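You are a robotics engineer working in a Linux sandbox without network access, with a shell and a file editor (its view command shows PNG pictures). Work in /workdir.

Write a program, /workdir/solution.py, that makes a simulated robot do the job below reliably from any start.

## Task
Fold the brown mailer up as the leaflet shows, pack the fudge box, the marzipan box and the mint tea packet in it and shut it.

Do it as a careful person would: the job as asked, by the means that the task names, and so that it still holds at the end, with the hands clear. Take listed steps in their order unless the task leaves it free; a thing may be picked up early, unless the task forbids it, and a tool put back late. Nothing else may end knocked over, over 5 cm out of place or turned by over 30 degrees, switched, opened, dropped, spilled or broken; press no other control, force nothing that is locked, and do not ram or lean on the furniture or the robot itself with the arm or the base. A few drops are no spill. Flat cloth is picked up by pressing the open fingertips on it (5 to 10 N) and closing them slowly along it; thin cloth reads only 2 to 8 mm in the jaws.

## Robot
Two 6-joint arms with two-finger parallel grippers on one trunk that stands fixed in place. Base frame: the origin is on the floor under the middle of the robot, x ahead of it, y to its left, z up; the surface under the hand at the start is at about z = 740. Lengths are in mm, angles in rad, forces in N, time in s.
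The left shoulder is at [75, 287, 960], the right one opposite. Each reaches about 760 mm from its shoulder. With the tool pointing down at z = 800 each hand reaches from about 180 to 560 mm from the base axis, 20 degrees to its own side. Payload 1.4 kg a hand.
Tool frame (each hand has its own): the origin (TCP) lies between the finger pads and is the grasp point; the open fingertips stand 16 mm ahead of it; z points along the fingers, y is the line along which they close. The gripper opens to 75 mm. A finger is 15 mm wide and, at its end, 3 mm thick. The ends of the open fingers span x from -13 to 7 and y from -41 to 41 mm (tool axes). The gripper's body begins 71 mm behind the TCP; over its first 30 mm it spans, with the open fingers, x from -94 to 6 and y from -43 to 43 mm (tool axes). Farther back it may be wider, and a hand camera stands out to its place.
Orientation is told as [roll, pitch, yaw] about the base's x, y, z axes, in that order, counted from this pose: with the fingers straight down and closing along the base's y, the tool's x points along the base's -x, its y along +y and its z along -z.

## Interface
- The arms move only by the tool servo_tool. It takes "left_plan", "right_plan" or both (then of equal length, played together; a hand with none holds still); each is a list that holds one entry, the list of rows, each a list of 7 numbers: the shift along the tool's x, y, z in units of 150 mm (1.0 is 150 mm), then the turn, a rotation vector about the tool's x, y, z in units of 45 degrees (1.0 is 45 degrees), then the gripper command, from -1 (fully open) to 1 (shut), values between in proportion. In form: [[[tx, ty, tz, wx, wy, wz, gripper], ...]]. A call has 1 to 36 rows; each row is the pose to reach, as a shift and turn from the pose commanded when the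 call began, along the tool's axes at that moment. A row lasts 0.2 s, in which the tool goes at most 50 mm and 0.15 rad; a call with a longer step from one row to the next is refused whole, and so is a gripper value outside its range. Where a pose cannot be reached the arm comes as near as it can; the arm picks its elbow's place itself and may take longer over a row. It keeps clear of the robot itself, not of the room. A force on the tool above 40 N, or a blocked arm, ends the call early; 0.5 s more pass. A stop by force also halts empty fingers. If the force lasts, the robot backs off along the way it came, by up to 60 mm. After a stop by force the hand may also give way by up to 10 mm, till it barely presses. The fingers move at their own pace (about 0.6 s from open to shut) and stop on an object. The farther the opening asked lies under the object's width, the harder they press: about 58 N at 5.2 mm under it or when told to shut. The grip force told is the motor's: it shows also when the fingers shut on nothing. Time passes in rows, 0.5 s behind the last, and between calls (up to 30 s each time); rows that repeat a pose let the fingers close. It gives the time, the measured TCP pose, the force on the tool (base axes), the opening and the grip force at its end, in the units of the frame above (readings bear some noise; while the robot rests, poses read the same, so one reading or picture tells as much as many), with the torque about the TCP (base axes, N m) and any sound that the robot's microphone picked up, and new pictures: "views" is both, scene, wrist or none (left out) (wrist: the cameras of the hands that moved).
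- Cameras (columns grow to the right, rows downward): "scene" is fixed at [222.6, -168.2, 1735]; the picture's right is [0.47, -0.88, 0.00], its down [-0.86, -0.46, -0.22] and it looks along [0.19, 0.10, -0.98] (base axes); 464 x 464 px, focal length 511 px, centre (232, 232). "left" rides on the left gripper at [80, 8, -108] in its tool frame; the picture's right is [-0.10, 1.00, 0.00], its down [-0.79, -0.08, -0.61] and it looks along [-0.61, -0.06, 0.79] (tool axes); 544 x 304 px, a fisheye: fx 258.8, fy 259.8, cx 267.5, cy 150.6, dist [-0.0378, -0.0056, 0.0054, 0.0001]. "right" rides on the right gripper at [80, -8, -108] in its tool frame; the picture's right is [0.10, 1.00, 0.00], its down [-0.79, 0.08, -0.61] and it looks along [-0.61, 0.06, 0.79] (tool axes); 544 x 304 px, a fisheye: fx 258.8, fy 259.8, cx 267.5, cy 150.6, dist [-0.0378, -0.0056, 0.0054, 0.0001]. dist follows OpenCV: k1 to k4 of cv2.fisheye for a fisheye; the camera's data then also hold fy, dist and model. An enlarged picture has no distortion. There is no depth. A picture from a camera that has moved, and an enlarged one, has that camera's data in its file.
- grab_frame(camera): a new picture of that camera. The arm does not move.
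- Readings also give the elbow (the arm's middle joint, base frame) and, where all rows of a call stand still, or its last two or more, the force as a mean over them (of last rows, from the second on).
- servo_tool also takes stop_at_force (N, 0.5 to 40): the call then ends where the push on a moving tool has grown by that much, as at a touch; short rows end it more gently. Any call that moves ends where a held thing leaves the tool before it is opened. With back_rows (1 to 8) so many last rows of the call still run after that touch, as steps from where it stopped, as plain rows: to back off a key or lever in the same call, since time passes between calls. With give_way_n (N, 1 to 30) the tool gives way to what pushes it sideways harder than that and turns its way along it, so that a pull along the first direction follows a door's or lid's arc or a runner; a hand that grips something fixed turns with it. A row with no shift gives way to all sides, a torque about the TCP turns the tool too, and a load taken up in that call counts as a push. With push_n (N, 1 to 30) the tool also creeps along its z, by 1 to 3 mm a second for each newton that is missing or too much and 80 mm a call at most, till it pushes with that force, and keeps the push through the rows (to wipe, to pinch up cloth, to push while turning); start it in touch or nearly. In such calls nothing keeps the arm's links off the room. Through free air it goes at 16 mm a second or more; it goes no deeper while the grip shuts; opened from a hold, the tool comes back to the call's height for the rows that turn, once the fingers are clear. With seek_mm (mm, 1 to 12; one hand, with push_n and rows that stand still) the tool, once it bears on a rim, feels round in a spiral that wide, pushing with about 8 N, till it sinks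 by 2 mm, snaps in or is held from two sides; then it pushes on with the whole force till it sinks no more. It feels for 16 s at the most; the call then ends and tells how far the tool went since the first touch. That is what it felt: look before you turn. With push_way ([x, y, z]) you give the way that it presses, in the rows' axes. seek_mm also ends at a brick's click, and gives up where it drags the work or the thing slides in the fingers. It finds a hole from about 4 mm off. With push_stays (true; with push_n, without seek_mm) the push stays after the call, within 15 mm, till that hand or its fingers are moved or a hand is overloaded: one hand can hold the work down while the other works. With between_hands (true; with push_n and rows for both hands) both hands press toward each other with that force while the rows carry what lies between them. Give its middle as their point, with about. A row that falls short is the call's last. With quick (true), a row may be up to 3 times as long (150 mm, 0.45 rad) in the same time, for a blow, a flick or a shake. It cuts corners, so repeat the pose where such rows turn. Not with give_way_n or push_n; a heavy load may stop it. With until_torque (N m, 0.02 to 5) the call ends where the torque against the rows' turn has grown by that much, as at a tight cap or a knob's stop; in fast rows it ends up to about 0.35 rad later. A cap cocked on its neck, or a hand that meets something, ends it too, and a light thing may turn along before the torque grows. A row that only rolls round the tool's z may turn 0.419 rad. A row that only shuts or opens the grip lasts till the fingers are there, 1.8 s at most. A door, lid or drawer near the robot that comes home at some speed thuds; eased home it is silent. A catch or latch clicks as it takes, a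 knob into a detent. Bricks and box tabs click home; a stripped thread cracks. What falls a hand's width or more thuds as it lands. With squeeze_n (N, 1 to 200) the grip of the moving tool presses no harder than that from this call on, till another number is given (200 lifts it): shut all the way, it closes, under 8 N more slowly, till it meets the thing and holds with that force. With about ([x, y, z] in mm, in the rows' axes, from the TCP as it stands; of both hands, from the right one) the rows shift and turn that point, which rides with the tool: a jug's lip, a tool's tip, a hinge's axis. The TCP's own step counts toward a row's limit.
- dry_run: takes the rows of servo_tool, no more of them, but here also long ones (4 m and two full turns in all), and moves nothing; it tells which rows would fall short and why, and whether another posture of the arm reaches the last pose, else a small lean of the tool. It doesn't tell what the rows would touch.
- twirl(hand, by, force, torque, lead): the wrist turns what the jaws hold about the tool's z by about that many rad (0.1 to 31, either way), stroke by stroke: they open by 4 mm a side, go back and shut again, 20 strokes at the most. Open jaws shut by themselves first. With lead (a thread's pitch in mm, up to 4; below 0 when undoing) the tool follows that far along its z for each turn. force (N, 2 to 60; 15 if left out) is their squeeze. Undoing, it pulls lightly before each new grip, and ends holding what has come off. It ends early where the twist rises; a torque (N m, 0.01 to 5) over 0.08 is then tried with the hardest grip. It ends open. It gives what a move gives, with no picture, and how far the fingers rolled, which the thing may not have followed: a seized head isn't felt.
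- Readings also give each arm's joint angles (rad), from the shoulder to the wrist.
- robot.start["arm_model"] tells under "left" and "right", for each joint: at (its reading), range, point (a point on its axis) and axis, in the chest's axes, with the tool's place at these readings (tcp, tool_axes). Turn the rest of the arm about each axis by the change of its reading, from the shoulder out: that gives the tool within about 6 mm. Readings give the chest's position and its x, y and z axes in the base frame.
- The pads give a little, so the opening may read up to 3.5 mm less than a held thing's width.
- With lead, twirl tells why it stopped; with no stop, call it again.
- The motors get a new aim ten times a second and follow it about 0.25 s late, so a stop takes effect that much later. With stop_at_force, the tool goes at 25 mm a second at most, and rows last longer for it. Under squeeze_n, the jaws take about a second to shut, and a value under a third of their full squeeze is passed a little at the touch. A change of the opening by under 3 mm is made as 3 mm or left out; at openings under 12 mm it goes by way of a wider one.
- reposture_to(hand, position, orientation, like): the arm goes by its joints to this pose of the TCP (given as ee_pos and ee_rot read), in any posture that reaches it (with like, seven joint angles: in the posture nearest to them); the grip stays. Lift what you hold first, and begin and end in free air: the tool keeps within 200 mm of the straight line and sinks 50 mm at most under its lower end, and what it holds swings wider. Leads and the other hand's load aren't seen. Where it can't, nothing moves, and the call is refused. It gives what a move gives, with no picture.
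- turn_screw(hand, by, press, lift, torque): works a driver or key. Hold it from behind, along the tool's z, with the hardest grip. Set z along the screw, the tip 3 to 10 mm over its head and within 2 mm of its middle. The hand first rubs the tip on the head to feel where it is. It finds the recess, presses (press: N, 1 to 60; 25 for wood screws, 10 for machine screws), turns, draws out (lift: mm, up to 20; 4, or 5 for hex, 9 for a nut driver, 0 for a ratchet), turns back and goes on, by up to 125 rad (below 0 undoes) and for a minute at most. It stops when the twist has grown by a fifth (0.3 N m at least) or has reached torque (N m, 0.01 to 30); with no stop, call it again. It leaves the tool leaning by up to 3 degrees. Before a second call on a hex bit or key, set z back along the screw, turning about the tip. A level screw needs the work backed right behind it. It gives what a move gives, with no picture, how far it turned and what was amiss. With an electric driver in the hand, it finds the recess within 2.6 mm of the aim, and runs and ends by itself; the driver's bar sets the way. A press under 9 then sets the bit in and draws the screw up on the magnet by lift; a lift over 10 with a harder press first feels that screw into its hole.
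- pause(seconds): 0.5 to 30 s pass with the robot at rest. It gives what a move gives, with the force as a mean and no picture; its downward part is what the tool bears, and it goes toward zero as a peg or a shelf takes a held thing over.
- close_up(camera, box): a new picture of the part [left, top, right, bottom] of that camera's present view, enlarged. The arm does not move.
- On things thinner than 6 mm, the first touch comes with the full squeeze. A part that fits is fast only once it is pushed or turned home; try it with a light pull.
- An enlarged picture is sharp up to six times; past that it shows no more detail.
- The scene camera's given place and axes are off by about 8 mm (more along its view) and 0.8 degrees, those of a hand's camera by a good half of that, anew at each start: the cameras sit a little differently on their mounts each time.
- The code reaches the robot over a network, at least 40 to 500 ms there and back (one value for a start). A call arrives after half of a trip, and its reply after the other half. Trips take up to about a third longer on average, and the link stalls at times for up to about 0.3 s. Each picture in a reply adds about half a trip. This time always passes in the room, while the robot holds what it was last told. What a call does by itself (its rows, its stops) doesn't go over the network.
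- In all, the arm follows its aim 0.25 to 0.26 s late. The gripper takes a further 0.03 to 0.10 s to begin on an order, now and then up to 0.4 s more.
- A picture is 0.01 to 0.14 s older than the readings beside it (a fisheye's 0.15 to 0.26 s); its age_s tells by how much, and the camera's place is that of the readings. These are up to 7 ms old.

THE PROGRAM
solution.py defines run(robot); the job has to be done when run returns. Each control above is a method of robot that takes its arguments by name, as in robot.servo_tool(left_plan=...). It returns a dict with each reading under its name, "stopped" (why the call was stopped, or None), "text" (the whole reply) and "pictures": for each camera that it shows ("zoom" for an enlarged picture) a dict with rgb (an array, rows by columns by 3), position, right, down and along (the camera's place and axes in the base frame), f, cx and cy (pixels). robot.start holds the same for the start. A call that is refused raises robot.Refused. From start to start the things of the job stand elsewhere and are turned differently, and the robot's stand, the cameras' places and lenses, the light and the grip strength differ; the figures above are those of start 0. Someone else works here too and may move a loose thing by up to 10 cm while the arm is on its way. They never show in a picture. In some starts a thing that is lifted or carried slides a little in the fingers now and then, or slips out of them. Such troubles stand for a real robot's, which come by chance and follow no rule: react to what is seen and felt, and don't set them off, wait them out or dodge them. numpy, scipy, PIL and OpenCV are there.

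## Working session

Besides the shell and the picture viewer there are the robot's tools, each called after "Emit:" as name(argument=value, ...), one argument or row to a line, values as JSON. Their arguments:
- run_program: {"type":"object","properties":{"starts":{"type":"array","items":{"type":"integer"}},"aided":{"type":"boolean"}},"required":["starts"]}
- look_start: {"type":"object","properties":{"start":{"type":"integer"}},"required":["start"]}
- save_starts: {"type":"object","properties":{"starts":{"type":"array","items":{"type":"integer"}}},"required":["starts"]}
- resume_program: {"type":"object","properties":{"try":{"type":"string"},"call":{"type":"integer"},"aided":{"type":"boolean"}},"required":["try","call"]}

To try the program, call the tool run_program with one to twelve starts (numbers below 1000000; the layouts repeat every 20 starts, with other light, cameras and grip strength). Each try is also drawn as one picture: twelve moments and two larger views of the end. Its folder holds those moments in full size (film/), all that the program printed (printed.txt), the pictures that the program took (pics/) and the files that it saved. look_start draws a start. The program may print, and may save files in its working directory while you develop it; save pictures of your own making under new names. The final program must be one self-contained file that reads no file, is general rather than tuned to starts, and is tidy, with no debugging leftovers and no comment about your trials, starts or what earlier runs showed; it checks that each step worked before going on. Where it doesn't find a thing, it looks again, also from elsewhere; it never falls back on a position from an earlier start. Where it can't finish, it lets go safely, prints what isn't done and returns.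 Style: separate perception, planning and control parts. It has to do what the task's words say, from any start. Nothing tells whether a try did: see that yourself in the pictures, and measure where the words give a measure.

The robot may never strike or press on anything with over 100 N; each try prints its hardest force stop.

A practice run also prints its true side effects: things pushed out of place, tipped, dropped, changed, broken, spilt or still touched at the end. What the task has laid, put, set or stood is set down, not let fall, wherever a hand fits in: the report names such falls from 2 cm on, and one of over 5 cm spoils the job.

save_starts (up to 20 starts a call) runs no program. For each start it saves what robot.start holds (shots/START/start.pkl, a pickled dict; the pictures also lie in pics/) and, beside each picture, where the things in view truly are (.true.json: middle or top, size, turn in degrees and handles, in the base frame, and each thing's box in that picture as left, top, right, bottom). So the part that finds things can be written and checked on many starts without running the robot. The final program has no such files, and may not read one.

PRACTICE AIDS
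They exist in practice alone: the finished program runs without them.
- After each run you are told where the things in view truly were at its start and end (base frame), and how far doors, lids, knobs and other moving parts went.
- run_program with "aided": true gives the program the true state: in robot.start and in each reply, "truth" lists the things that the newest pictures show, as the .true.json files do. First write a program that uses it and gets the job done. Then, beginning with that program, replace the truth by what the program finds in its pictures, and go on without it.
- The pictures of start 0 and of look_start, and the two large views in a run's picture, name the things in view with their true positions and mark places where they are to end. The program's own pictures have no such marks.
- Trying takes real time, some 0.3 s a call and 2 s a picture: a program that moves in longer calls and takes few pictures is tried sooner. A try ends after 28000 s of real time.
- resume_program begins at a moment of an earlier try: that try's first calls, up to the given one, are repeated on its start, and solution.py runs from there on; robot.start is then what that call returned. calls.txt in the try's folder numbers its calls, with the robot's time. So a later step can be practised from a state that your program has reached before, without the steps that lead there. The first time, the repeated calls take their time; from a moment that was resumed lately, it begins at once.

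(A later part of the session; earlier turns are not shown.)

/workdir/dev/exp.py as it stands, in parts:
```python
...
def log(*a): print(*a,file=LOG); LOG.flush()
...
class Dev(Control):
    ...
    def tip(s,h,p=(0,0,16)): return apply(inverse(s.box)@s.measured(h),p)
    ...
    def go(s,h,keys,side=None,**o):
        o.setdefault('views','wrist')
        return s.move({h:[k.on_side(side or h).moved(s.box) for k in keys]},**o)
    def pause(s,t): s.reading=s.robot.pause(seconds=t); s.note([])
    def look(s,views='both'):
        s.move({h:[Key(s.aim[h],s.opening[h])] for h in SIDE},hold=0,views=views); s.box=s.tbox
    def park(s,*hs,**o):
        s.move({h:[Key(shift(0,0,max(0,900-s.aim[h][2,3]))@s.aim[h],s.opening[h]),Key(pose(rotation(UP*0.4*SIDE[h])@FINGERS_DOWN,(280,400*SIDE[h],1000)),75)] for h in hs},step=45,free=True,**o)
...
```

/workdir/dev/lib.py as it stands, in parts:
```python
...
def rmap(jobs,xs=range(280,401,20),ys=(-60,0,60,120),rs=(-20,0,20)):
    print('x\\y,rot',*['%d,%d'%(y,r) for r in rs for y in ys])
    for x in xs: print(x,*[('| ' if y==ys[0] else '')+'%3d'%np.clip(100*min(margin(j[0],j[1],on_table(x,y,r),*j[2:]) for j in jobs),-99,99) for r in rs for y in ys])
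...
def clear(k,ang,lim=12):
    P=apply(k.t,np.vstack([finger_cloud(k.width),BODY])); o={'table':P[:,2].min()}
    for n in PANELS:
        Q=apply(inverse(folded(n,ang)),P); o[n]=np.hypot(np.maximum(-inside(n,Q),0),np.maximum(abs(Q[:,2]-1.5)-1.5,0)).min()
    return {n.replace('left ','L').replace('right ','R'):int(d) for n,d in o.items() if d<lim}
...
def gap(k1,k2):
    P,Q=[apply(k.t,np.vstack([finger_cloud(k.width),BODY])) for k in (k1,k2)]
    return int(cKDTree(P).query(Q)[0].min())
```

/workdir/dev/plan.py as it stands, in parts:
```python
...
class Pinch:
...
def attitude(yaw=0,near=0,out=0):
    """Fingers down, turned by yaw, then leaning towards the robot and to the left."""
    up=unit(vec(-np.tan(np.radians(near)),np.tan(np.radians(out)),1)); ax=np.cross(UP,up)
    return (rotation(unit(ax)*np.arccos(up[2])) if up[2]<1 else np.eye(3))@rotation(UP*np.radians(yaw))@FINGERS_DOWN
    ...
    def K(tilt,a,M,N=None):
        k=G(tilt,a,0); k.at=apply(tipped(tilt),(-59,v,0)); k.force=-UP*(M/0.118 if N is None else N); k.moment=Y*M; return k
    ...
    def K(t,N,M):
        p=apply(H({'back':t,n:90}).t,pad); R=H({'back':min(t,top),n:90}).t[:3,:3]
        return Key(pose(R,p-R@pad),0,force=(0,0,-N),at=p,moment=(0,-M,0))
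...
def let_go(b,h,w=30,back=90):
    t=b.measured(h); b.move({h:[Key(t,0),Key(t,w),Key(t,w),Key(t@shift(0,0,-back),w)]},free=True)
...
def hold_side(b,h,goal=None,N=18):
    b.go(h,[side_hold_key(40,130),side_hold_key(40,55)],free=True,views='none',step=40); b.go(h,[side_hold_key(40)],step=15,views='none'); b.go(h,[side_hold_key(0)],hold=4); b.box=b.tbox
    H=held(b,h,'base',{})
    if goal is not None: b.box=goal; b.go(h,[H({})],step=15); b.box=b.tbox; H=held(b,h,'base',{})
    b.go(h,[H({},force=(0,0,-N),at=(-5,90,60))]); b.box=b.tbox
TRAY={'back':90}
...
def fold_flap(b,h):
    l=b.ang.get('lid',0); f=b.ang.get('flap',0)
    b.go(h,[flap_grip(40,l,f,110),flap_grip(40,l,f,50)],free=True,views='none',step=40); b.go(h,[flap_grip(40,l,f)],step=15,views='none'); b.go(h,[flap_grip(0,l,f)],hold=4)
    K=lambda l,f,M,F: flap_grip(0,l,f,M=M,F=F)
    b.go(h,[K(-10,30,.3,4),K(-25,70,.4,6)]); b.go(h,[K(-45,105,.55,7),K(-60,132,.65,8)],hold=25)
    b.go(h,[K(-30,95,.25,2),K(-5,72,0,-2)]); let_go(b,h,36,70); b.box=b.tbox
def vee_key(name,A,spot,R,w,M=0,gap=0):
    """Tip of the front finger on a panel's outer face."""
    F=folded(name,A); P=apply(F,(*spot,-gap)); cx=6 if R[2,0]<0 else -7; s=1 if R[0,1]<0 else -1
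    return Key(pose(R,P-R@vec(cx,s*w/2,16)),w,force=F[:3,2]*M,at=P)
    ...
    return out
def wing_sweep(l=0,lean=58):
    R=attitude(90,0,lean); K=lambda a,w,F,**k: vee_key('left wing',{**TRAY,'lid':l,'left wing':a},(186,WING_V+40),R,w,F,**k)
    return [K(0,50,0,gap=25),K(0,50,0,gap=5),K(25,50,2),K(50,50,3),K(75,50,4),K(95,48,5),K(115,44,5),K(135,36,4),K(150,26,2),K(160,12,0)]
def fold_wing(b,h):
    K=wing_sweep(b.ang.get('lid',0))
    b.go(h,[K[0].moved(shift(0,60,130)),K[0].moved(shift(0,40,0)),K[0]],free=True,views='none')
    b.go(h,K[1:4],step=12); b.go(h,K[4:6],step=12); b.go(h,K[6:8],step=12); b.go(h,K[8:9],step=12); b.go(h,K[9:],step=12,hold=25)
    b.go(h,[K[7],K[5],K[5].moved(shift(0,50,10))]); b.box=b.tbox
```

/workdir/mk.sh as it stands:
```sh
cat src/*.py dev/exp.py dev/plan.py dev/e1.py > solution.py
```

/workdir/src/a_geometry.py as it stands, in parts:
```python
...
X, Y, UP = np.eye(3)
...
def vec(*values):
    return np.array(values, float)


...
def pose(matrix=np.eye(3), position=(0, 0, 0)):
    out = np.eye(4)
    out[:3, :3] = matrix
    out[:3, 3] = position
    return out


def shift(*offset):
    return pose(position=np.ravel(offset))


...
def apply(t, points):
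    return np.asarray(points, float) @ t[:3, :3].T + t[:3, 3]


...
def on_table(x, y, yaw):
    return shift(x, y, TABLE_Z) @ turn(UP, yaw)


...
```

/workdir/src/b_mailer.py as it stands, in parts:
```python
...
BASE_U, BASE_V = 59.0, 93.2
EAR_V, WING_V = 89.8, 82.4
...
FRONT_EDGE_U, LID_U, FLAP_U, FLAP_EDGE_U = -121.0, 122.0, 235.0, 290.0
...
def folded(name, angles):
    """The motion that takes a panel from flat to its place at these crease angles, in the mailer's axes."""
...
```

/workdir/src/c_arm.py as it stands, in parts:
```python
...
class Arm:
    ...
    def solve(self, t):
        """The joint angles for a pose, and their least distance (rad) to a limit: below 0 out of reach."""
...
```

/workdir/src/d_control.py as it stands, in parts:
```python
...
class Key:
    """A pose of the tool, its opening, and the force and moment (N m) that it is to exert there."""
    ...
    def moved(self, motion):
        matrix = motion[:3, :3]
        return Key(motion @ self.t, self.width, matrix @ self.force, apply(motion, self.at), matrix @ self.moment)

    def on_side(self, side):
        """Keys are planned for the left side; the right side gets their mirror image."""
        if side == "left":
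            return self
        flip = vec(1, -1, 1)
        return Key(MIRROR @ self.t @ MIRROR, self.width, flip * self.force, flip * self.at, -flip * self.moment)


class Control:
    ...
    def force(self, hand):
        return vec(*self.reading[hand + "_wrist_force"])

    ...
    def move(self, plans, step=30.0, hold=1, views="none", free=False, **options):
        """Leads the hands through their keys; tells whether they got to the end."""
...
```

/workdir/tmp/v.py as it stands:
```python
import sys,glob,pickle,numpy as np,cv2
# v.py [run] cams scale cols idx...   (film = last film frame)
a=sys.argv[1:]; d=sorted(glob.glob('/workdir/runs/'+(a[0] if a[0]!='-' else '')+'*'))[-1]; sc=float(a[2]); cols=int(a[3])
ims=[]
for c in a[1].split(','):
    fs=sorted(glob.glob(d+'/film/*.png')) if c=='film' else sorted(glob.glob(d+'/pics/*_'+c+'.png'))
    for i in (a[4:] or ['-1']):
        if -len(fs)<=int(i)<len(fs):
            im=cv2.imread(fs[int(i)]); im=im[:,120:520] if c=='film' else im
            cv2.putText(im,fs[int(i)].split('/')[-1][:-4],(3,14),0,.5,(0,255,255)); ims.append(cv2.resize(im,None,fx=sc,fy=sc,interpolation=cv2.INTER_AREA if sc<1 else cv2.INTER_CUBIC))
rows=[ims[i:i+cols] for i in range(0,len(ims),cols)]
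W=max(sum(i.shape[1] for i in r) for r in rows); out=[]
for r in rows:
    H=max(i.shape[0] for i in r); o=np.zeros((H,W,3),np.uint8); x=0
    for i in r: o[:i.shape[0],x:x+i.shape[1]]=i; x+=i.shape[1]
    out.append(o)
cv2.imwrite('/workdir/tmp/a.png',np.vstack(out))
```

```bash
cd /workdir && python3 - <<'E'
s=open('dev/plan.py').read()
a=s.index("def wing_sweep"); e=s.index("def fold_wing")
s=s[:a]+'''def wing_sweep(l=0,lean=58):
    R=attitude(90,0,lean); K=lambda a,w,F,dl=0,**k: vee_key('left wing',{**TRAY,'lid':l+dl,'left wing':a},(178,WING_V+40),R,w,F,**k)
    return [K(0,50,0,gap=25),K(0,50,0,gap=5),K(25,52,5,9),K(55,56,6,12),K(80,58,5,8),K(100,54,5,3),K(118,46,5),K(135,36,4),K(150,26,2),K(160,13,0)]
def corner_key(lid,w,near,N=0,deep=0,flap=104,v=20):
    A={**TRAY,'lid':lid,'flap':flap}; R=attitude(-90,near,20); C=apply(folded('lid',A),(FLAP_U,v,0))
    return Key(pose(R,C-R@vec(6,0,16-deep)),w,force=(0,0,-N),at=C)
'''+s[e:]
open('dev/plan.py','w').write(s)
E
cat > dev/e1.py <<'E'
def main(b):
    b.look(); hold_side(b,'right'); fold_wing(b,'left'); b.park('left'); let_go(b,'right',40,50); b.park('right'); b.look()
    h='left'; l=b.ang['lid']; C=corner_key
    b.go(h,[C(l,26,0,deep=-70),C(l,26,0,deep=-10)],free=True); b.go(h,[C(l,26,0,deep=6)],step=6)
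    for k in (C(5,26,0,6,9),C(20,26,0,6,12),C(35,30,3,5,16),C(50,36,10,4,22),C(60,38,15,4,24),C(66,38,20,4,24),C(72,38,22,4,24)): b.go(h,[k],step=8)
    b.look()
E
sh mk.sh
```

```text
(no output)
```

Emit:
resume_program(
  try="078_start5",
  call=222,
  aided=true,
)

```text
start 5: the program ran to its end; ended at 583 s after 26 calls; force stops 0; side effects: gift box lid is still touched; picture: runs/079_start5/film.png
truly, at the start (base frame, mm): brown mailer middle [386.0, 24.0, 741.0], turned -97.0 degrees; fudge box middle [598.0, 234.0, 749.0], turned -13.0 degrees; brown mailer inside top [390.0, 23.0, 743.0], turned -97.0 degrees; marzipan box middle [415.0, -254.0, 749.0], turned -15.0 degrees; mint tea packet middle [544.0, -218.0, 749.0], turned 103.0 degrees; waste strainer middle [361.0, 481.0, 765.0], turned -90.0 degrees; waste bowl middle [361.0, 571.0, 780.0], turned -90.0 degrees; brown mailer right inner wall middle [362.0, -169.0, 741.0], turned to 0.0 degrees (shut 90.0, open 0.0); brown mailer right front ear middle [283.0, -80.0, 741.0], turned to -0.0 degrees (shut 90.0, open 0.0); brown mailer right wall top middle [366.0, -135.0, 741.0], turned to 0.0 degrees (shut 90.0, open 0.0); brown mailer right outer wall middle [370.0, -100.0, 741.0], turned to -0.0 degrees (shut 90.0, open 0.0); thumb screw middle [451.0, 481.0, 779.0], turned -90.0 degrees; brown mailer right back ear middle [460.0, -103.0, 741.0], turned to 0.0 degrees (shut 90.0, open 0.0); waste gasket middle [451.0, 571.0, 765.0], turned -90.0 degrees; brown mailer front wall middle [297.0, 35.0, 741.0], turned to 0.0 degrees (shut 90.0, open 0.0); long slat middle [461.0, -353.0, 770.0], turned -180.0 degrees
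truly, at the end (base frame, mm): brown mailer middle [372.0, 32.0, 741.0], turned -86.0 degrees; fudge box middle [598.0, 234.0, 749.0], turned -13.0 degrees; marzipan box middle [415.0, -254.0, 749.0], turned -15.0 degrees; mint tea packet middle [544.0, -218.0, 749.0], turned 103.0 degrees; brown mailer tuck flap middle [318.0, 28.0, 799.0], turned to 102.6 degrees (shut 90.0, open 0.0); brown mailer lid middle [373.0, 32.0, 816.0], turned to 77.2 degrees (shut 90.0, open 0.0); brown mailer front wall middle [313.0, 28.0, 773.0], turned to 89.9 degrees (shut 90.0, open 0.0); brown mailer left lid wing middle [362.0, 110.0, 794.0], turned to 98.3 degrees (shut 90.0, open 0.0); brown mailer left wall top middle [365.0, 122.0, 805.0], turned to 80.9 degrees (shut 90.0, open 0.0); brown mailer left front ear middle [332.0, 120.0, 772.0], turned to 89.5 degrees (shut 90.0, open 0.0); brown mailer left inner wall middle [365.0, 118.0, 775.0], turned to 98.3 degrees (shut 90.0, open 0.0); brown mailer left outer wall middle [364.0, 125.0, 773.0], turned to 89.6 degrees (shut 90.0, open 0.0); brown mailer right lid wing middle [374.0, -46.0, 794.0], turned to 99.3 degrees (shut 90.0, open 0.0); brown mailer back wall middle [430.0, 37.0, 773.0], turned to 91.2 degrees (shut 90.0, open 0.0); brown mailer right wall top middle [379.0, -58.0, 805.0], turned to 79.6 degrees (shut 90.0, open 0.0); brown mailer right front ear middle [346.0, -60.0, 772.0], turned to 89.5 degrees (shut 90.0, open 0.0)
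truly, parts that move: brown mailer right inner wall turns from 90 (shut) to 0 (open) degrees: 0 at the start, 0 to 99.7 on the way, 99.6 at the end; brown mailer right front ear turns from 90 (shut) to 0 (open) degrees: -0 at the start, -0 to 90 on the way, 89.5 at the end; brown mailer right wall top turns from 90 (shut) to 0 (open) degrees: 0 at the start, 0 to 82.5 on the way, 79.6 at the end; brown mailer right outer wall turns from 90 (shut) to 0 (open) degrees: -0 at the start, -0 to 90.4 on the way, 89.6 at the end; brown mailer right back ear turns from 90 (shut) to 0 (open) degrees: 0 at the start, 0 to 0 on the way, 0 at the end; brown mailer front wall turns from 90 (shut) to 0 (open) degrees: 0 at the start, 0 to 89.9 on the way, 89.9 at the end; brown mailer tuck flap turns from 90 (shut) to 0 (open) degrees: 103.6 at the start, 98.2 to 115.4 on the way, 102.6 at the end; brown mailer right lid wing turns from 90 (shut) to 0 (open) degrees: 0.3 at the start, 0.3 to 170.4 on the way, 99.3 at the end
```

```bash
cd /workdir && ./lg "" 150; python3 tmp/v.py - film,left,scene 1 2
```

```text
resume 0.5 078_
223 L[-83 372 243] r1 F[-3 -2 -4] w75/0 R[-107 -425 247] r1 F[2 -1 1] w75/0 M[374 32 741]2 t0
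224 R[1 -93 89] r1 F[0 0 4] w40/0 M[374 32 741]2 t0
225 R[4 -90 34] r1 F[-1 1 3] w40/0 M[374 32 741]2 t0
226 R[4 -89 34] r1 F[-1 0 5] w9/53 M[374 35 742]2 t0
227 R[2 -95 29] r9 F[-8 -1 23] w9/52 M[374 35 741]2 t0
228 L[118 119 115] r1 F[6 3 -3] w50/0 M[374 35 741]2 t0
229 L[49 102 125] r1 F[5 3 -2] w57/0 Lwing=70 M[374 35 742]2 t0
230 L[54 72 132] r1 F[3 3 -3] w53/0 Lwing=107 M[374 35 742]2 t0
231 L[62 51 134] r1 F[3 2 -2] w36/0 Lwing=139 M[374 35 742]2 t0
232 L[64 45 133] r1 F[-5 2 2] w26/0 Lwing=153 M[374 35 742]2 t0 lid=-10
233 L[63 42 132] r1 F[-3 0 2] w12/1 Lwing=169 M[374 35 741]2 t0 lid=-6
234 L[58 121 145] r1 F[-5 -2 1] w54/0 Lwing=99 M[374 35 741]2 t0 lid=-10
235 L[-80 366 243] r1 F[6 1 2] w75/0 M[374 35 741]2 t0
236 R[-30 -93 63] r1 F[3 2 -2] w40/0 M[374 35 741]2 t0
237 R[-106 -435 243] r1 F[-4 3 -3] w75/0 M[374 35 741]2 t0
238 L[-80 366 243] r1 F[3 1 2] w75/0 R[-108 -434 243] r0 F[-3 2 -3] w75/0 M[374 35 741]2 t0
239 L[80 22 188] r0 F[0 0 2] w26/0 M[374 35 741]2 t0
240 L[85 16 176] r2 F[5 0 12] w26/0 M[374 34 742]2 t0 flap=115 lid=-13
241 L[43 16 164] r1 F[2 -2 4] w26/1 M[388 33 742]3 t0 lid=10
242 L[19 13 154] r1 F[1 1 1] w26/1 M[388 33 741]3 t0 lid=24
243 L[-5 11 138] r1 F[5 -2 3] w30/1 M[382 31 741]4 t0 flap=109 lid=37
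244 L[-25 9 115] r1 F[5 -3 1] w36/1 M[381 31 741]4 t0 flap=103 lid=54
245 L[-30 7 100] r2 F[0 1 3] w36/1 M[378 31 741]4 t0 flap=109 lid=62
246 L[-41 9 86] r1 F[3 -3 2] w38/0 M[372 32 741]4 t0 flap=103 lid=72
247 L[-43 8 77] r1 F[1 0 4] w38/0 M[372 32 741]4 t0 lid=77
248 L[-43 8 77] r1 F[0 1 5] w38/0 R[-107 -434 243] r0 F[-1 1 -1] w75/0 M[372 32 741]4 t0
```

View /workdir/tmp/a.png

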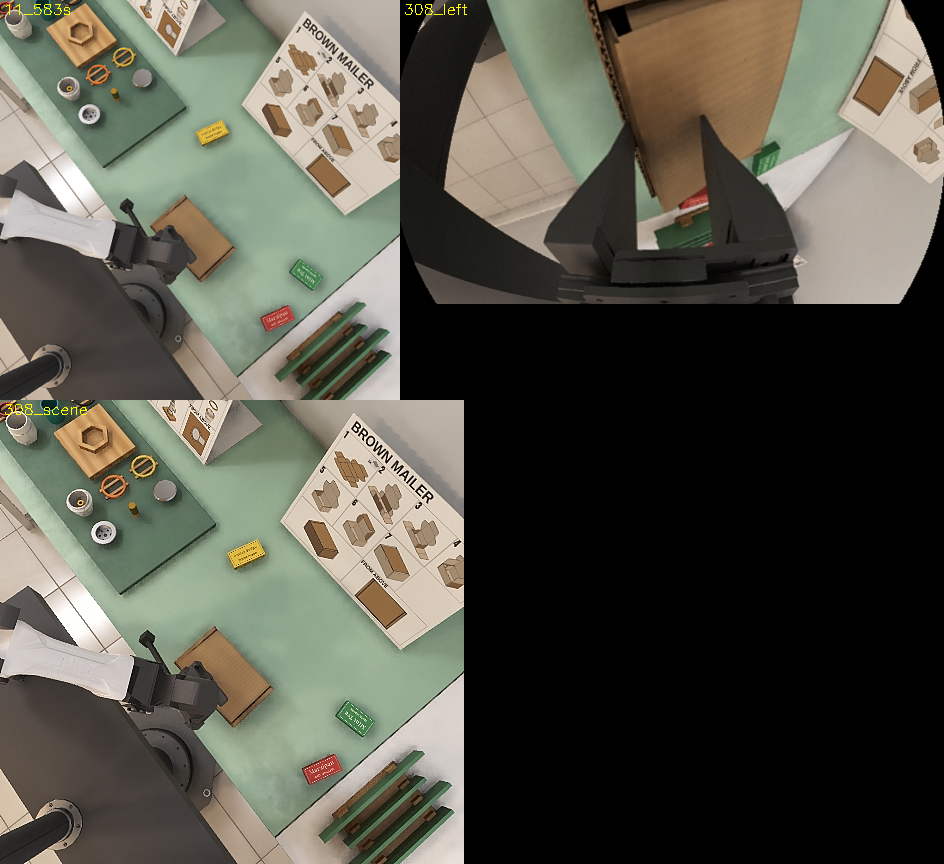

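```bash
cd /workdir && cat >> dev/plan.py <<'E'
def lid_press(lid,N,w=60,s=85,near=0,v=10):
    R=attitude(-90,near,20); P=apply(folded('lid',{**TRAY,'lid':lid}),(LID_U+s,v,0))
    return Key(pose(R,P-R@vec(6,w/2,16)),w,force=(0,0,-N),at=P)
E
cat > dev/e1.py <<'E'
def main(b):
    b.look(); h='left'
    b.go(h,[lid_press(77,4,44,near=10)],step=6)
    for l,N in ((82,5),(86,6),(89,8),(90,14),(90,20)): b.go(h,[lid_press(l,N)],step=5,hold=3)
    b.go(h,[lid_press(88,0),lid_press(88,0).moved(shift(0,0,60))],step=10); b.park(h); b.look(); b.pause(20); b.look()
E
sh mk.sh
```

```text
(no output)
```

Emit:
resume_program(
  try="079_start5",
  call=248,
  aided=true,
)

```text
start 5: the program ran to its end; ended at 622 s after 12 calls; force stops 0; side effects: none; picture: runs/080_start5/film.png
truly, at the start (base frame, mm): brown mailer middle [386.0, 24.0, 741.0], turned -97.0 degrees; fudge box middle [598.0, 234.0, 749.0], turned -13.0 degrees; brown mailer inside top [390.0, 23.0, 743.0], turned -97.0 degrees; marzipan box middle [415.0, -254.0, 749.0], turned -15.0 degrees; mint tea packet middle [544.0, -218.0, 749.0], turned 103.0 degrees; waste strainer middle [361.0, 481.0, 765.0], turned -90.0 degrees; waste bowl middle [361.0, 571.0, 780.0], turned -90.0 degrees; brown mailer right inner wall middle [362.0, -169.0, 741.0], turned to 0.0 degrees (shut 90.0, open 0.0); brown mailer right front ear middle [283.0, -80.0, 741.0], turned to -0.0 degrees (shut 90.0, open 0.0); brown mailer right wall top middle [366.0, -135.0, 741.0], turned to 0.0 degrees (shut 90.0, open 0.0); brown mailer right outer wall middle [370.0, -100.0, 741.0], turned to -0.0 degrees (shut 90.0, open 0.0); thumb screw middle [451.0, 481.0, 779.0], turned -90.0 degrees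; brown mailer right back ear middle [460.0, -103.0, 741.0], turned to 0.0 degrees (shut 90.0, open 0.0); waste gasket middle [451.0, 571.0, 765.0], turned -90.0 degrees; brown mailer front wall middle [297.0, 35.0, 741.0], turned to 0.0 degrees (shut 90.0, open 0.0); long slat middle [461.0, -353.0, 770.0], turned -180.0 degrees
truly, at the end (base frame, mm): brown mailer middle [361.0, 25.0, 741.0], turned -84.0 degrees; fudge box middle [598.0, 234.0, 749.0], turned -13.0 degrees; marzipan box middle [415.0, -254.0, 749.0], turned -15.0 degrees; mint tea packet middle [544.0, -218.0, 749.0], turned 103.0 degrees; waste strainer middle [361.0, 481.0, 765.0], turned -90.0 degrees; thumb screw middle [451.0, 481.0, 779.0], turned -90.0 degrees; waste bowl middle [361.0, 571.0, 780.0], turned -90.0 degrees; short slat middle [461.0, -393.0, 770.0], turned -180.0 degrees; long slat middle [461.0, -433.0, 770.0], turned -180.0 degrees; long slat middle [461.0, -353.0, 770.0], turned -180.0 degrees; short slat middle [461.0, -473.0, 770.0], turned -180.0 degrees; slat stand middle [461.0, -413.0, 752.0], turned -90.0 degrees; waste gasket middle [451.0, 571.0, 765.0], turned -90.0 degrees; brown mailer left wall top middle [352.0, 115.0, 805.0], turned to 80.9 degrees (shut 90.0, open 0.0); waste cover middle [541.0, 481.0, 765.0], turned -90.0 degrees; brown mailer left lid wing middle [348.0, 103.0, 806.0], turned to 98.3 degrees (shut 90.0, open 0.0)
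truly, parts that move: brown mailer right inner wall turns from 90 (shut) to 0 (open) degrees: 0 at the start, 0 to 99.7 on the way, 99.6 at the end; brown mailer right front ear turns from 90 (shut) to 0 (open) degrees: -0 at the start, -0 to 89.5 on the way, 89.5 at the end; brown mailer right wall top turns from 90 (shut) to 0 (open) degrees: 0 at the start, 0 to 80.9 on the way, 79.6 at the end; brown mailer right outer wall turns from 90 (shut) to 0 (open) degrees: -0 at the start, -0 to 90.4 on the way, 89.7 at the end; brown mailer right back ear turns from 90 (shut) to 0 (open) degrees: 0 at the start, 0 to 0 on the way, 0 at the end; brown mailer front wall turns from 90 (shut) to 0 (open) degrees: 0 at the start, 0 to 89.9 on the way, 89.5 at the end; brown mailer left lid wing turns from 90 (shut) to 0 (open) degrees: 10.8 at the start, 10.8 to 169.1 on the way, 98.3 at the end; brown mailer left wall top turns from 90 (shut) to 0 (open) degrees: 80.9 at the start, 80.9 to 80.9 on the way, 80.9 at the end
```

```bash
cd /workdir && ./lg "" 150
```

```text
resume 0.4 079_
249 L[-43 8 77] r1 F[1 1 4] w38/0 R[-107 -434 243] r0 F[-2 1 -1] w75/0 M[372 32 741]4 t0
250 L[-41 5 81] r3 F[-3 4 2] w44/0 M[370 27 741]5 t0
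251 L[-52 6 76] r2 F[-3 3 2] w60/0 M[364 27 741]5 t0 lid=82
252 L[-56 6 70] r2 F[1 1 6] w60/1 M[362 29 741]5 t0 lid=86
253 L[-58 8 64] r2 F[-2 4 5] w60/0 M[359 30 741]5 t0 lid=92
254 L[-58 9 63] r3 F[2 -1 15] w60/0 M[359 30 741]5 t0
255 L[-60 10 62] r5 F[0 0 20] w60/0 M[359 30 741]5 t0
256 L[-54 4 126] r1 F[0 0 -3] w60/0 M[361 25 741]6 t0 flap=104 lid=66
257 L[-64 371 241] r1 F[-5 -2 -5] w75/0 M[361 25 741]6 t0
258 L[-65 371 241] r1 F[-4 -2 -3] w75/0 R[-120 -427 243] r0 F[-1 1 -0] w75/0 M[361 25 741]6 t0
259 M[361 25 741]6 t0
260 L[-40 379 241] r1 F[-1 0 -1] w75/0 R[-123 -417 243] r0 F[0 0 1] w75/0 M[361 25 741]6 t0
```

```bash
cd /workdir
python3 - <<'E'
s=open('dev/plan.py').read()
s=s.replace("""    b.go(h,[K(-10,30,.3,4),K(-25,70,.4,6)]); b.go(h,[K(-45,105,.55,7),K(-60,132,.65,8)],hold=25)
    b.go(h,[K(-30,95,.25,2),K(-5,72,0,-2)]); let_go(b,h,36,70); b.box=b.tbox""","""    b.go(h,[K(-8,30,.3,4),K(-18,70,.4,6),K(-30,100,.5,7)],hold=25)
    b.go(h,[K(-10,75,.2,1),K(12,54,0,-2)]); let_go(b,h,36,70); b.box=b.tbox""")
s+='''
def flap_tip(lid,flap,w,near,N=0,gap=0,b=38,v=15):
    k=vee_key('flap',{**TRAY,'lid':lid,'flap':flap},(FLAP_U+b,v),attitude(-90,near,18),w,gap=gap); k.force=-UP*N; return k
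def corner(lid,flap,N=4,a=42,b=38,v=15,dw=0):
    A={**TRAY,'lid':lid,'flap':flap}; c=apply(folded('lid',A),(FLAP_U-a,v,0))-apply(folded('flap',A),(FLAP_U+b,v,0))
    k=flap_tip(lid,flap,np.linalg.norm(c)+dw,np.degrees(np.arctan2(c[2],c[0])),N,0,b,v); k.at=k.at+c/2; return k
def tuck(b,h):
    l,f=b.ang['lid'],b.ang['flap']; T=flap_tip
    b.go(h,[T(l,f,60,8,gap=15).moved(shift(0,0,50)),T(l,f,60,8,gap=12)],free=True)
    for k in (T(l+2,f+4,64,8,3),T(12,f+12,66,5,4),T(30,f+16,68,0,4),corner(46,f+18),corner(50,88),corner(53,98),corner(56,106),corner(61,107),corner(67,107)): b.go(h,[k],step=8); log('w',round(k.width))
'''
open('dev/plan.py','w').write(s)
E
cat > dev/e1.py <<'E'
def main(b):
    b.look(); b.park('left'); hold_side(b,'right',on_table(362,30,0)); fold_flap(b,'left'); b.park('left')
    fold_wing(b,'left'); b.park('left'); let_go(b,'right',40,50); b.park('right'); b.look()
    hold_side(b,'left'); fold_wing(b,'right'); b.park('right'); let_go(b,'left',40,50);  b.park('left'); b.look()
    tuck(b,'left'); b.look()
E
sh mk.sh
```

```text
(no output)
```

Emit:
resume_program(
  try="074_start5",
  call=166,
  aided=true,
)

```text
start 5: the program ran to its end; ended at 523 s after 52 calls; force stops 0; side effects: gift box flap is still touched; picture: runs/081_start5/film.png
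truly, at the start (base frame, mm): brown mailer middle [386.0, 24.0, 741.0], turned -97.0 degrees; fudge box middle [598.0, 234.0, 749.0], turned -13.0 degrees; brown mailer inside top [390.0, 23.0, 743.0], turned -97.0 degrees; marzipan box middle [415.0, -254.0, 749.0], turned -15.0 degrees; mint tea packet middle [544.0, -218.0, 749.0], turned 103.0 degrees; waste strainer middle [361.0, 481.0, 765.0], turned -90.0 degrees; waste bowl middle [361.0, 571.0, 780.0], turned -90.0 degrees; brown mailer right inner wall middle [362.0, -169.0, 741.0], turned to 0.0 degrees (shut 90.0, open 0.0); brown mailer right front ear middle [283.0, -80.0, 741.0], turned to -0.0 degrees (shut 90.0, open 0.0); brown mailer right wall top middle [366.0, -135.0, 741.0], turned to 0.0 degrees (shut 90.0, open 0.0); brown mailer right outer wall middle [370.0, -100.0, 741.0], turned to -0.0 degrees (shut 90.0, open 0.0); thumb screw middle [451.0, 481.0, 779.0], turned -90.0 degrees; brown mailer right back ear middle [460.0, -103.0, 741.0], turned to 0.0 degrees (shut 90.0, open 0.0); waste gasket middle [451.0, 571.0, 765.0], turned -90.0 degrees; brown mailer front wall middle [297.0, 35.0, 741.0], turned to 0.0 degrees (shut 90.0, open 0.0); long slat middle [461.0, -353.0, 770.0], turned -180.0 degrees
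truly, at the end (base frame, mm): brown mailer middle [385.0, 33.0, 741.0], turned -93.0 degrees; fudge box middle [598.0, 234.0, 749.0], turned -13.0 degrees; marzipan box middle [415.0, -254.0, 749.0], turned -15.0 degrees; mint tea packet middle [544.0, -218.0, 749.0], turned 103.0 degrees; brown mailer tuck flap middle [313.0, 38.0, 802.0], turned to 64.2 degrees (shut 90.0, open 0.0); brown mailer front wall middle [326.0, 37.0, 773.0], turned to 89.5 degrees (shut 90.0, open 0.0); brown mailer lid middle [386.0, 33.0, 815.0], turned to 78.5 degrees (shut 90.0, open 0.0); brown mailer left lid wing middle [386.0, 116.0, 792.0], turned to 88.8 degrees (shut 90.0, open 0.0); brown mailer left front ear middle [357.0, 125.0, 772.0], turned to 89.5 degrees (shut 90.0, open 0.0); brown mailer left wall top middle [390.0, 123.0, 805.0], turned to 84.7 degrees (shut 90.0, open 0.0); brown mailer left inner wall middle [390.0, 120.0, 774.0], turned to 94.6 degrees (shut 90.0, open 0.0); brown mailer left outer wall middle [390.0, 127.0, 773.0], turned to 89.6 degrees (shut 90.0, open 0.0); brown mailer right lid wing middle [377.0, -44.0, 792.0], turned to 101.5 degrees (shut 90.0, open 0.0); brown mailer right wall top middle [380.0, -57.0, 805.0], turned to 81.0 degrees (shut 90.0, open 0.0); brown mailer back wall middle [443.0, 30.0, 773.0], turned to 91.2 degrees (shut 90.0, open 0.0); brown mailer right outer wall middle [379.0, -60.0, 773.0], turned to 89.6 degrees (shut 90.0, open 0.0)
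truly, parts that move: brown mailer right inner wall turns from 90 (shut) to 0 (open) degrees: 0 at the start, 0 to 98.4 on the way, 98.2 at the end; brown mailer right front ear turns from 90 (shut) to 0 (open) degrees: -0 at the start, -0 to 89.9 on the way, 89.5 at the end; brown mailer right wall top turns from 90 (shut) to 0 (open) degrees: 0 at the start, 0 to 82.1 on the way, 81 at the end; brown mailer right outer wall turns from 90 (shut) to 0 (open) degrees: -0 at the start, -0 to 90.4 on the way, 89.6 at the end; brown mailer right back ear turns from 90 (shut) to 0 (open) degrees: 0 at the start, 0 to 89.6 on the way, 89.5 at the end; brown mailer front wall turns from 90 (shut) to 0 (open) degrees: 0 at the start, 0 to 89.5 on the way, 89.5 at the end; brown mailer left front ear turns from 90 (shut) to 0 (open) degrees: 89.5 at the start, 89.5 to 89.9 on the way, 89.5 at the end; brown mailer left wall top turns from 90 (shut) to 0 (open) degrees: 80.3 at the start, 80.3 to 85.2 on the way, 84.7 at the end
```

```bash
cd /workdir && ./lg "" 150 | tail -n +8; python3 tmp/v.py - left .6 3 -10 -8 -6 -5 -3 -1
```

```text
173 R[3 -95 30] r10 F[-7 0 19] w9/53 M[371 32 742]-1 t0
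174 L[59 70 237] r2 F[8 -1 2] w40/0 M[371 32 742]-1 t0
175 L[61 34 206] r1 F[1 0 1] w40/0 M[371 32 742]-1 t0
176 L[60 35 203] r1 F[6 0 3] w2/51 M[371 32 741]-1 t0 lid=1
177 L[93 35 175] r3 F[-2 1 4] w2/52 M[372 32 742]-2 t0 back=86 flap=97 lid=-21
178 L[11 34 186] r1 F[7 -4 0] w2/52 M[372 31 741]-2 t0 back=91 flap=53 lid=12
179 L[-34 80 212] r1 F[3 -3 -1] w36/0 M[372 31 742]-2 t0 lid=2
180 L[-105 369 239] r1 F[-4 -2 -3] w75/0 M[372 31 742]-2 t0
181 L[105 119 120] r1 F[8 1 -3] w50/0 M[372 31 742]-2 t0
182 L[38 100 115] r1 F[5 4 -2] w56/0 Lin=94 Ltop=85 Lwing=68 M[371 31 742]-1 t1
183 L[42 72 123] r1 F[5 4 -4] w54/0 Lwing=106 M[371 31 742]-1 t1 lid=0
184 L[48 50 126] r1 F[-1 2 -2] w36/1 Lwing=137 M[372 31 743]-1 t1 lid=-3
185 L[51 44 128] r0 F[0 2 0] w26/0 Lwing=149 M[372 31 743]-1 t1
186 L[51 41 127] r1 F[1 2 -1] w13/2 Lwing=166 M[372 31 743]-1 t1 lid=3
187 L[45 119 137] r1 F[-6 -2 2] w54/0 Lwing=97 M[372 31 742]-1 t0
188 L[-97 363 245] r1 F[5 2 3] w75/0 M[372 31 742]-1 t0 lid=-1
189 R[-32 -95 62] r1 F[0 0 -4] w40/0 M[372 31 741]-1 t0
190 R[-84 -435 242] r1 F[-5 3 -2] w75/0 M[372 31 741]-1 t0
191 L[-97 365 245] r1 F[2 0 1] w75/0 R[-85 -434 242] r1 F[-4 3 -4] w75/0 M[372 31 741]-1 t0
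192 L[0 92 89] r1 F[0 1 3] w40/0 M[372 31 741]-1 t0
193 L[5 90 34] r1 F[-1 0 3] w40/0 M[372 31 741]-1 t0
194 L[5 91 34] r0 F[-1 -1 4] w9/52 Lwing=88 M[373 32 742]-2 t0
195 L[-2 92 27] r9 F[-8 -1 26] w9/52 M[373 32 742]-2 t0
196 R[107 -118 122] r1 F[6 -1 -3] w50/0 M[373 32 742]-2 t0
197 R[38 -101 118] r1 F[5 -3 -2] w57/0 M[371 32 742]-3 t0 Rwing=75
198 R[41 -71 126] r1 F[-1 -2 -4] w53/0 M[371 32 742]-3 t0 Rwing=112
199 R[50 -49 128] r2 F[3 0 -2] w37/0 M[372 32 742]-3 t0 Rwing=145
200 R[53 -43 127] r1 F[-1 0 -4] w26/1 M[372 32 742]-3 t0 Rwing=158 lid=0
201 R[54 -42 126] r0 F[1 0 -1] w13/4 row 13 (right hand): the held thing l M[372 32 742]-3 t0 Rwing=172 lid=5
202 L[0 90 30] r10 F[2 1 14] w9/52 R[53 -42 126] r1 F[7 0 -2] w13/4 M[372 32 742]-3 t0
203 R[46 -121 135] r1 F[0 0 -3] w54/0 M[372 32 742]-3 t0 Rwing=102
204 R[-70 -433 244] r1 F[5 -2 3] w75/0 M[372 32 742]-3 t0 lid=-1
205 L[-36 92 61] r1 F[2 0 -3] w40/0 M[372 32 741]-3 t0
206 L[-108 363 241] r1 F[-4 -3 -4] w75/0 M[372 32 741]-3 t0
207 L[-109 363 242] r1 F[-1 -1 -2] w75/0 R[-70 -434 244] r1 F[3 0 2] w75/0 M[372 32 741]-3 t0
208 L[64 14 210] r2 F[5 -3 1] w60/0 M[373 32 741]-3 t0
209 L[54 12 199] r1 F[7 -4 3] w64/0 M[373 32 741]-3 t0 flap=68 lid=4 w 64
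210 L[33 11 183] r1 F[7 -3 4] w67/0 M[373 32 741]-3 t0 flap=76 lid=12 w 66
211 L[2 10 154] r1 F[6 -3 3] w67/0 M[373 32 741]-3 t0 flap=82 lid=30 w 68
212 L[-22 9 120] r1 F[-5 4 2] w67/1 M[374 32 741]-3 t0 flap=78 lid=45 w 66
213 L[-33 11 108] r2 F[4 -3 1] w60/0 M[372 33 741]-3 t0 flap=75 lid=57 w 60
214 L[-32 11 100] r2 F[3 -2 2] w55/0 M[378 33 741]-3 t0 flap=72 lid=63 w 55
215 L[-33 12 93] r1 F[4 -3 1] w51/0 M[383 33 741]-3 t0 flap=70 lid=68 w 51
216 L[-35 12 84] r1 F[2 -4 0] w51/0 M[384 33 741]-3 t0 flap=67 lid=73 w 50
217 L[-38 13 74] r1 F[3 -3 -1] w51/1 M[384 33 741]-3 t0 flap=64 lid=79 w 50
218 L[-37 13 74] r1 F[3 -4 0] w51/1 R[-70 -434 244] r1 F[2 -1 1] w75/0 M[385 33 741]-3 t0
```

View /workdir/tmp/a.png

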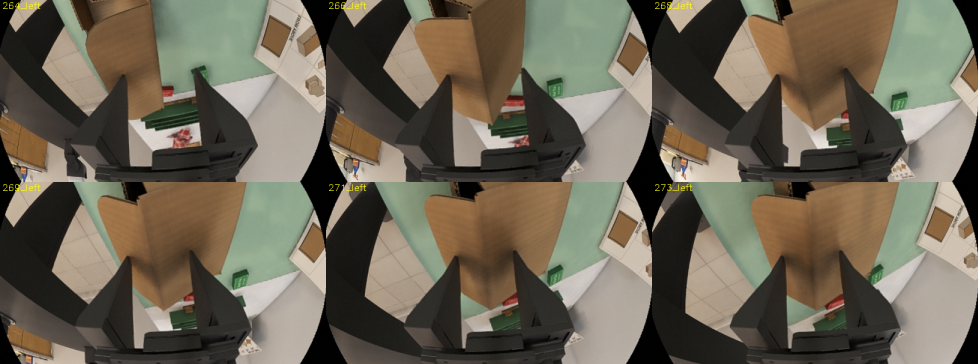

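```bash
cd /workdir && cat >> dev/plan.py <<'E'
def backstop(gap=0,F=0,up=0,z=42):
    R=attitude(0,-10,0); return Key(pose(R,vec(BASE_U+1.5+gap,0,z+up)-R@vec(6,0,16)),75,force=(-F,0,0),at=(60,0,z))
def flap_push(lid,flap,f0,near=20,b=40,v=0,gap=0,Ml=None):
    A={**TRAY,'lid':lid,'flap':flap}; F=folded('flap',A); P=apply(F,(FLAP_U+b,v,-gap)); R=attitude(-90,near,25)
    Mf=min(11.5*max(flap-f0,0),200+3.3*flap); Ml=min(14*max(lid,0),200+3.3*lid) if Ml is None else Ml
    arms=[P-apply(folded('lid',A),(FLAP_U,v,1.5)),P-vec(BASE_U,v,64.5)]
    fu,fz=np.linalg.solve([[-r[2],r[0]] for r in arms],[Mf,Ml])
    return Key(pose(R,P-R@vec(6,2.5*(lid+flap>110),16)),0,force=(fu,0,fz),at=P)
E
python3 - <<'E'
exec(open('/workdir/dev/lib.py').read())
A={'back':90,'front':90,'left wing':97,'right wing':97,**{s+n:90 for s in('left ','right ') for n in('front ear','back ear','outer','top','inner')}}
k=backstop().on_side('right')
for l,f in((2,58),(12,70),(30,78),(46,78),(50,90),(53,100),(56,108),(62,108),(66,106)):
    g=flap_push(l,f,54,near=np.interp(l,[30,50],[8,20])); print(l,f,g.at.round(),g.force.round(1),clear(g,{**A,'lid':l,'flap':f},10),gap(g,k),clear(k,{**A,'lid':l,'flap':f}))
kw=dict(xs=(350,370,390),ys=(-60,0,60,120),rs=(-15,0,15))
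rmap([('right',[backstop(5),backstop(5,up=100)])],**kw); rmap([('left',[flap_push(2,58,54,8),flap_push(66,106,54)])],**kw)
E
```

```text
2 58 [ 21.   0. 199.] [ 0.2  0.  -1.5] {'flap': 0} 0 {'back': 0, 'lid': 3, 'flap': 0}
12 70 [ -4.   0. 182.] [ 1.2  0.  -4.9] {'flap': 0} 0 {'back': 0, 'lid': 4, 'flap': 0}
30 78 [-36.   0. 151.] [ 3.4  0.  -6.2] {'flap': 0} 19 {'back': 0, 'lid': 4}
46 78 [-56.   0. 122.] [ 4.5  0.  -5.3] {'flap': 0} 34 {'back': 0, 'lid': 4}
50 90 [-54.   0. 107.] [ 8.2  0.  -6.3] {'flap': 0} 34 {'back': 0, 'lid': 4}
53 100 [-51.   0.  98.] [11.3  0.  -6.8] {'flap': 0} 28 {'back': 0, 'lid': 4}
56 108 [-47.   0.  90.] [12.5  0.  -6.6] {'flap': 0} 24 {'back': 0, 'lid': 4}
62 108 [-49.   0.  78.] [13.1  0.  -5.4] {'flap': 0} 27 {'back': 0, 'lid': 4}
66 106 [-51.   0.  71.] [13.1  0.  -4.6] {'flap': 0} 30 {'back': 0, 'lid': 5}
x\y,rot -60,-15 0,-15 60,-15 120,-15 -60,0 0,0 60,0 120,0 -60,15 0,15 60,15 120,15
350 |   2 -24 -94 -99 | -27 -80 -99 -99 | -45 -99 -99 -99
370 | -13 -59 -99 -99 | -49 -99 -99 -99 | -85 -99 -99 -99
390 | -40 -99 -99 -99 | -91 -99 -99 -99 | -99 -99 -99 -99
x\y,rot -60,-15 0,-15 60,-15 120,-15 -60,0 0,0 60,0 120,0 -60,15 0,15 60,15 120,15
350 |  51  56  56  44 |  60  66  62  45 |  65  71  72  52
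370 |  46  52  53  50 |  56  62  64  51 |  61  69  72  58
390 |  39  48  50  47 |  51  59  61  58 |  57  66  69  64
```

```bash
cd /workdir && sed -i 's/def backstop(gap=0,F=0,up=0,z=42):/def backstop(gap=0,F=0,up=0,z=36):/; s/R=attitude(0,-10,0); return Key(pose(R,vec(BASE_U+1.5+gap/R=attitude(0,0,22); return Key(pose(R,vec(BASE_U+1.5+gap/' dev/plan.py && python3 - <<'E'
exec(open('/workdir/dev/lib.py').read())
A={'back':90,'front':90,'left wing':97,'right wing':97,**{s+n:90 for s in('left ','right ') for n in('front ear','back ear','outer','top','inner')}}
k=backstop().on_side('right')
for l,f in((30,78),(46,78),(56,108),(66,106)):
    g=flap_push(l,f,54,near=np.interp(l,[30,50],[8,20])); print(l,f,gap(g,k),clear(k,{**A,'lid':l,'flap':f},40))
kw=dict(xs=(350,370,390),ys=(-60,0,60,120),rs=(-15,0,15))
rmap([('right',[backstop(5),backstop(25,up=60)])],**kw)
E
cat > dev/e1.py <<'E'
def main(b):
    b.look(); h='left'; o='right'; l,f=b.ang['lid'],b.ang['flap']
    P=lambda l,a,**k: flap_push(l,a,f,near=np.interp(l,[25,50],[8,20]),**k)
    b.go(h,[P(l,f,gap=15).moved(shift(0,0,50)),P(l,f,gap=12)],free=True)
    b.go(h,[P(l+2,f+4),P(12,f+16),P(30,f+22),P(46,f+24)],step=10); b.box=b.tbox
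    b.go(o,[backstop(40,up=120).moved(shift(0,120,0)),backstop(25,up=60),backstop(8)],free=True); b.go(o,[backstop(0,2)],step=6)
    for k in (P(50,90),P(53,100),P(55,108),P(60,108),P(67,106)):
        b.move({h:[k.moved(b.box)],o:[backstop(0,k.force[0]-1).on_side(o).moved(b.box)]},step=8,views='wrist'); log(k.at.round(),b.tip(h,(6,2.5,16)).round())
    k=P(67,106,gap=12); k.force*=0
    b.move({h:[k.moved(b.box)],o:[backstop(10).on_side(o).moved(b.box)]},step=8,views='wrist')
    b.go(o,[backstop(25,up=70)]); b.park(o); b.box=b.tbox
    b.go(h,[k.moved(shift(-10,0,60)),lid_press(60,0,0).moved(shift(0,0,15))])
    for l,N in ((70,5),(80,8),(89,10),(90,16)): b.go(h,[lid_press(l,N,0)],step=5,hold=3)
    b.go(h,[lid_press(88,0,0),lid_press(88,0,0).moved(shift(0,0,60))],step=10); b.look(); b.pause(20); b.look()
E
sh mk.sh
```

```text
30 78 7 {'table': 21, 'base': 18, 'back': 0, 'lid': 0, 'flap': 0, 'Rback ear': 16, 'Rwing': 3, 'Router': 17, 'Rtop': 13, 'Rinner': 13}
46 78 28 {'table': 21, 'base': 18, 'back': 0, 'lid': 0, 'flap': 0, 'Rback ear': 16, 'Rwing': 7, 'Router': 17, 'Rtop': 13, 'Rinner': 13}
56 108 15 {'table': 21, 'base': 18, 'back': 0, 'lid': 0, 'flap': 12, 'Rback ear': 16, 'Rwing': 10, 'Router': 17, 'Rtop': 13, 'Rinner': 13}
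66 106 10 {'table': 21, 'base': 18, 'back': 0, 'lid': 1, 'flap': 31, 'Rback ear': 16, 'Rwing': 10, 'Router': 17, 'Rtop': 13, 'Rinner': 13}
x\y,rot -60,-15 0,-15 60,-15 120,-15 -60,0 0,0 60,0 120,0 -60,15 0,15 60,15 120,15
350 |  81  80  75  61 |  63  59  42 -33 |  43  27 -42 -99
370 |  76  74  67  26 |  56  51   5 -71 |  33 -11 -82 -99
390 |  69  67  57 -10 |  47  26 -34 -99 |   1 -53 -99 -99
```

Emit:
resume_program(
  try="081_start5",
  call=207,
  aided=true,
)

```text
start 5: the program ran to its end; ended at 568 s after 22 calls; force stops 0; side effects: none; picture: runs/082_start5/film.png
truly, at the start (base frame, mm): brown mailer middle [386.0, 24.0, 741.0], turned -97.0 degrees; fudge box middle [598.0, 234.0, 749.0], turned -13.0 degrees; brown mailer inside top [390.0, 23.0, 743.0], turned -97.0 degrees; marzipan box middle [415.0, -254.0, 749.0], turned -15.0 degrees; mint tea packet middle [544.0, -218.0, 749.0], turned 103.0 degrees; waste strainer middle [361.0, 481.0, 765.0], turned -90.0 degrees; waste bowl middle [361.0, 571.0, 780.0], turned -90.0 degrees; brown mailer right inner wall middle [362.0, -169.0, 741.0], turned to 0.0 degrees (shut 90.0, open 0.0); brown mailer right front ear middle [283.0, -80.0, 741.0], turned to -0.0 degrees (shut 90.0, open 0.0); brown mailer right wall top middle [366.0, -135.0, 741.0], turned to 0.0 degrees (shut 90.0, open 0.0); brown mailer right outer wall middle [370.0, -100.0, 741.0], turned to -0.0 degrees (shut 90.0, open 0.0); thumb screw middle [451.0, 481.0, 779.0], turned -90.0 degrees; brown mailer right back ear middle [460.0, -103.0, 741.0], turned to 0.0 degrees (shut 90.0, open 0.0); waste gasket middle [451.0, 571.0, 765.0], turned -90.0 degrees; brown mailer front wall middle [297.0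, 35.0, 741.0], turned to 0.0 degrees (shut 90.0, open 0.0); long slat middle [461.0, -353.0, 770.0], turned -180.0 degrees
truly, at the end (base frame, mm): brown mailer middle [463.0, 13.0, 741.0], turned -110.0 degrees; fudge box middle [598.0, 234.0, 749.0], turned -13.0 degrees; brown mailer inside top [467.0, 12.0, 743.0], turned -110.0 degrees; marzipan box middle [415.0, -254.0, 749.0], turned -15.0 degrees; mint tea packet middle [544.0, -218.0, 749.0], turned 103.0 degrees; brown mailer tuck flap middle [435.0, 24.0, 898.0], turned to 66.2 degrees (shut 90.0, open 0.0); brown mailer front wall middle [407.0, 34.0, 773.0], turned to 89.5 degrees (shut 90.0, open 0.0); brown mailer lid middle [489.0, 4.0, 853.0], turned to 31.6 degrees (shut 90.0, open 0.0); brown mailer right lid wing middle [444.0, -62.0, 842.0], turned to 101.5 degrees (shut 90.0, open 0.0); brown mailer left lid wing middle [499.0, 88.0, 842.0], turned to 88.6 degrees (shut 90.0, open 0.0); brown mailer right wall top middle [432.0, -71.0, 805.0], turned to 81.0 degrees (shut 90.0, open 0.0); brown mailer left wall top middle [494.0, 98.0, 805.0], turned to 84.7 degrees (shut 90.0, open 0.0); brown mailer left front ear middle [463.0, 109.0, 772.0], turned to 89.5 degrees (shut 90.0, open 0.0); brown mailer right inner wall middle [433.0, -68.0, 775.0], turned to 98.2 degrees (shut 90.0, open 0.0); brown mailer right outer wall middle [430.0, -74.0, 773.0], turned to 89.6 degrees (shut 90.0, open 0.0); brown mailer left inner wall middle [493.0, 94.0, 774.0], turned to 94.6 degrees (shut 90.0, open 0.0)
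truly, parts that move: brown mailer right inner wall turns from 90 (shut) to 0 (open) degrees: 0 at the start, 0 to 98.4 on the way, 98.2 at the end; brown mailer right front ear turns from 90 (shut) to 0 (open) degrees: -0 at the start, -0 to 89.9 on the way, 89.5 at the end; brown mailer right wall top turns from 90 (shut) to 0 (open) degrees: 0 at the start, 0 to 82.1 on the way, 81 at the end; brown mailer right outer wall turns from 90 (shut) to 0 (open) degrees: -0 at the start, -0 to 90.4 on the way, 89.6 at the end; brown mailer right back ear turns from 90 (shut) to 0 (open) degrees: 0 at the start, 0 to 0 on the way, 0 at the end; brown mailer front wall turns from 90 (shut) to 0 (open) degrees: 0 at the start, 0 to 89.5 on the way, 89.5 at the end; brown mailer left front ear turns from 90 (shut) to 0 (open) degrees: 89.5 at the start, 89.5 to 89.9 on the way, 89.5 at the end; brown mailer left wall top turns from 90 (shut) to 0 (open) degrees: 80.3 at the start, 80.3 to 85.2 on the way, 84.7 at the end
```

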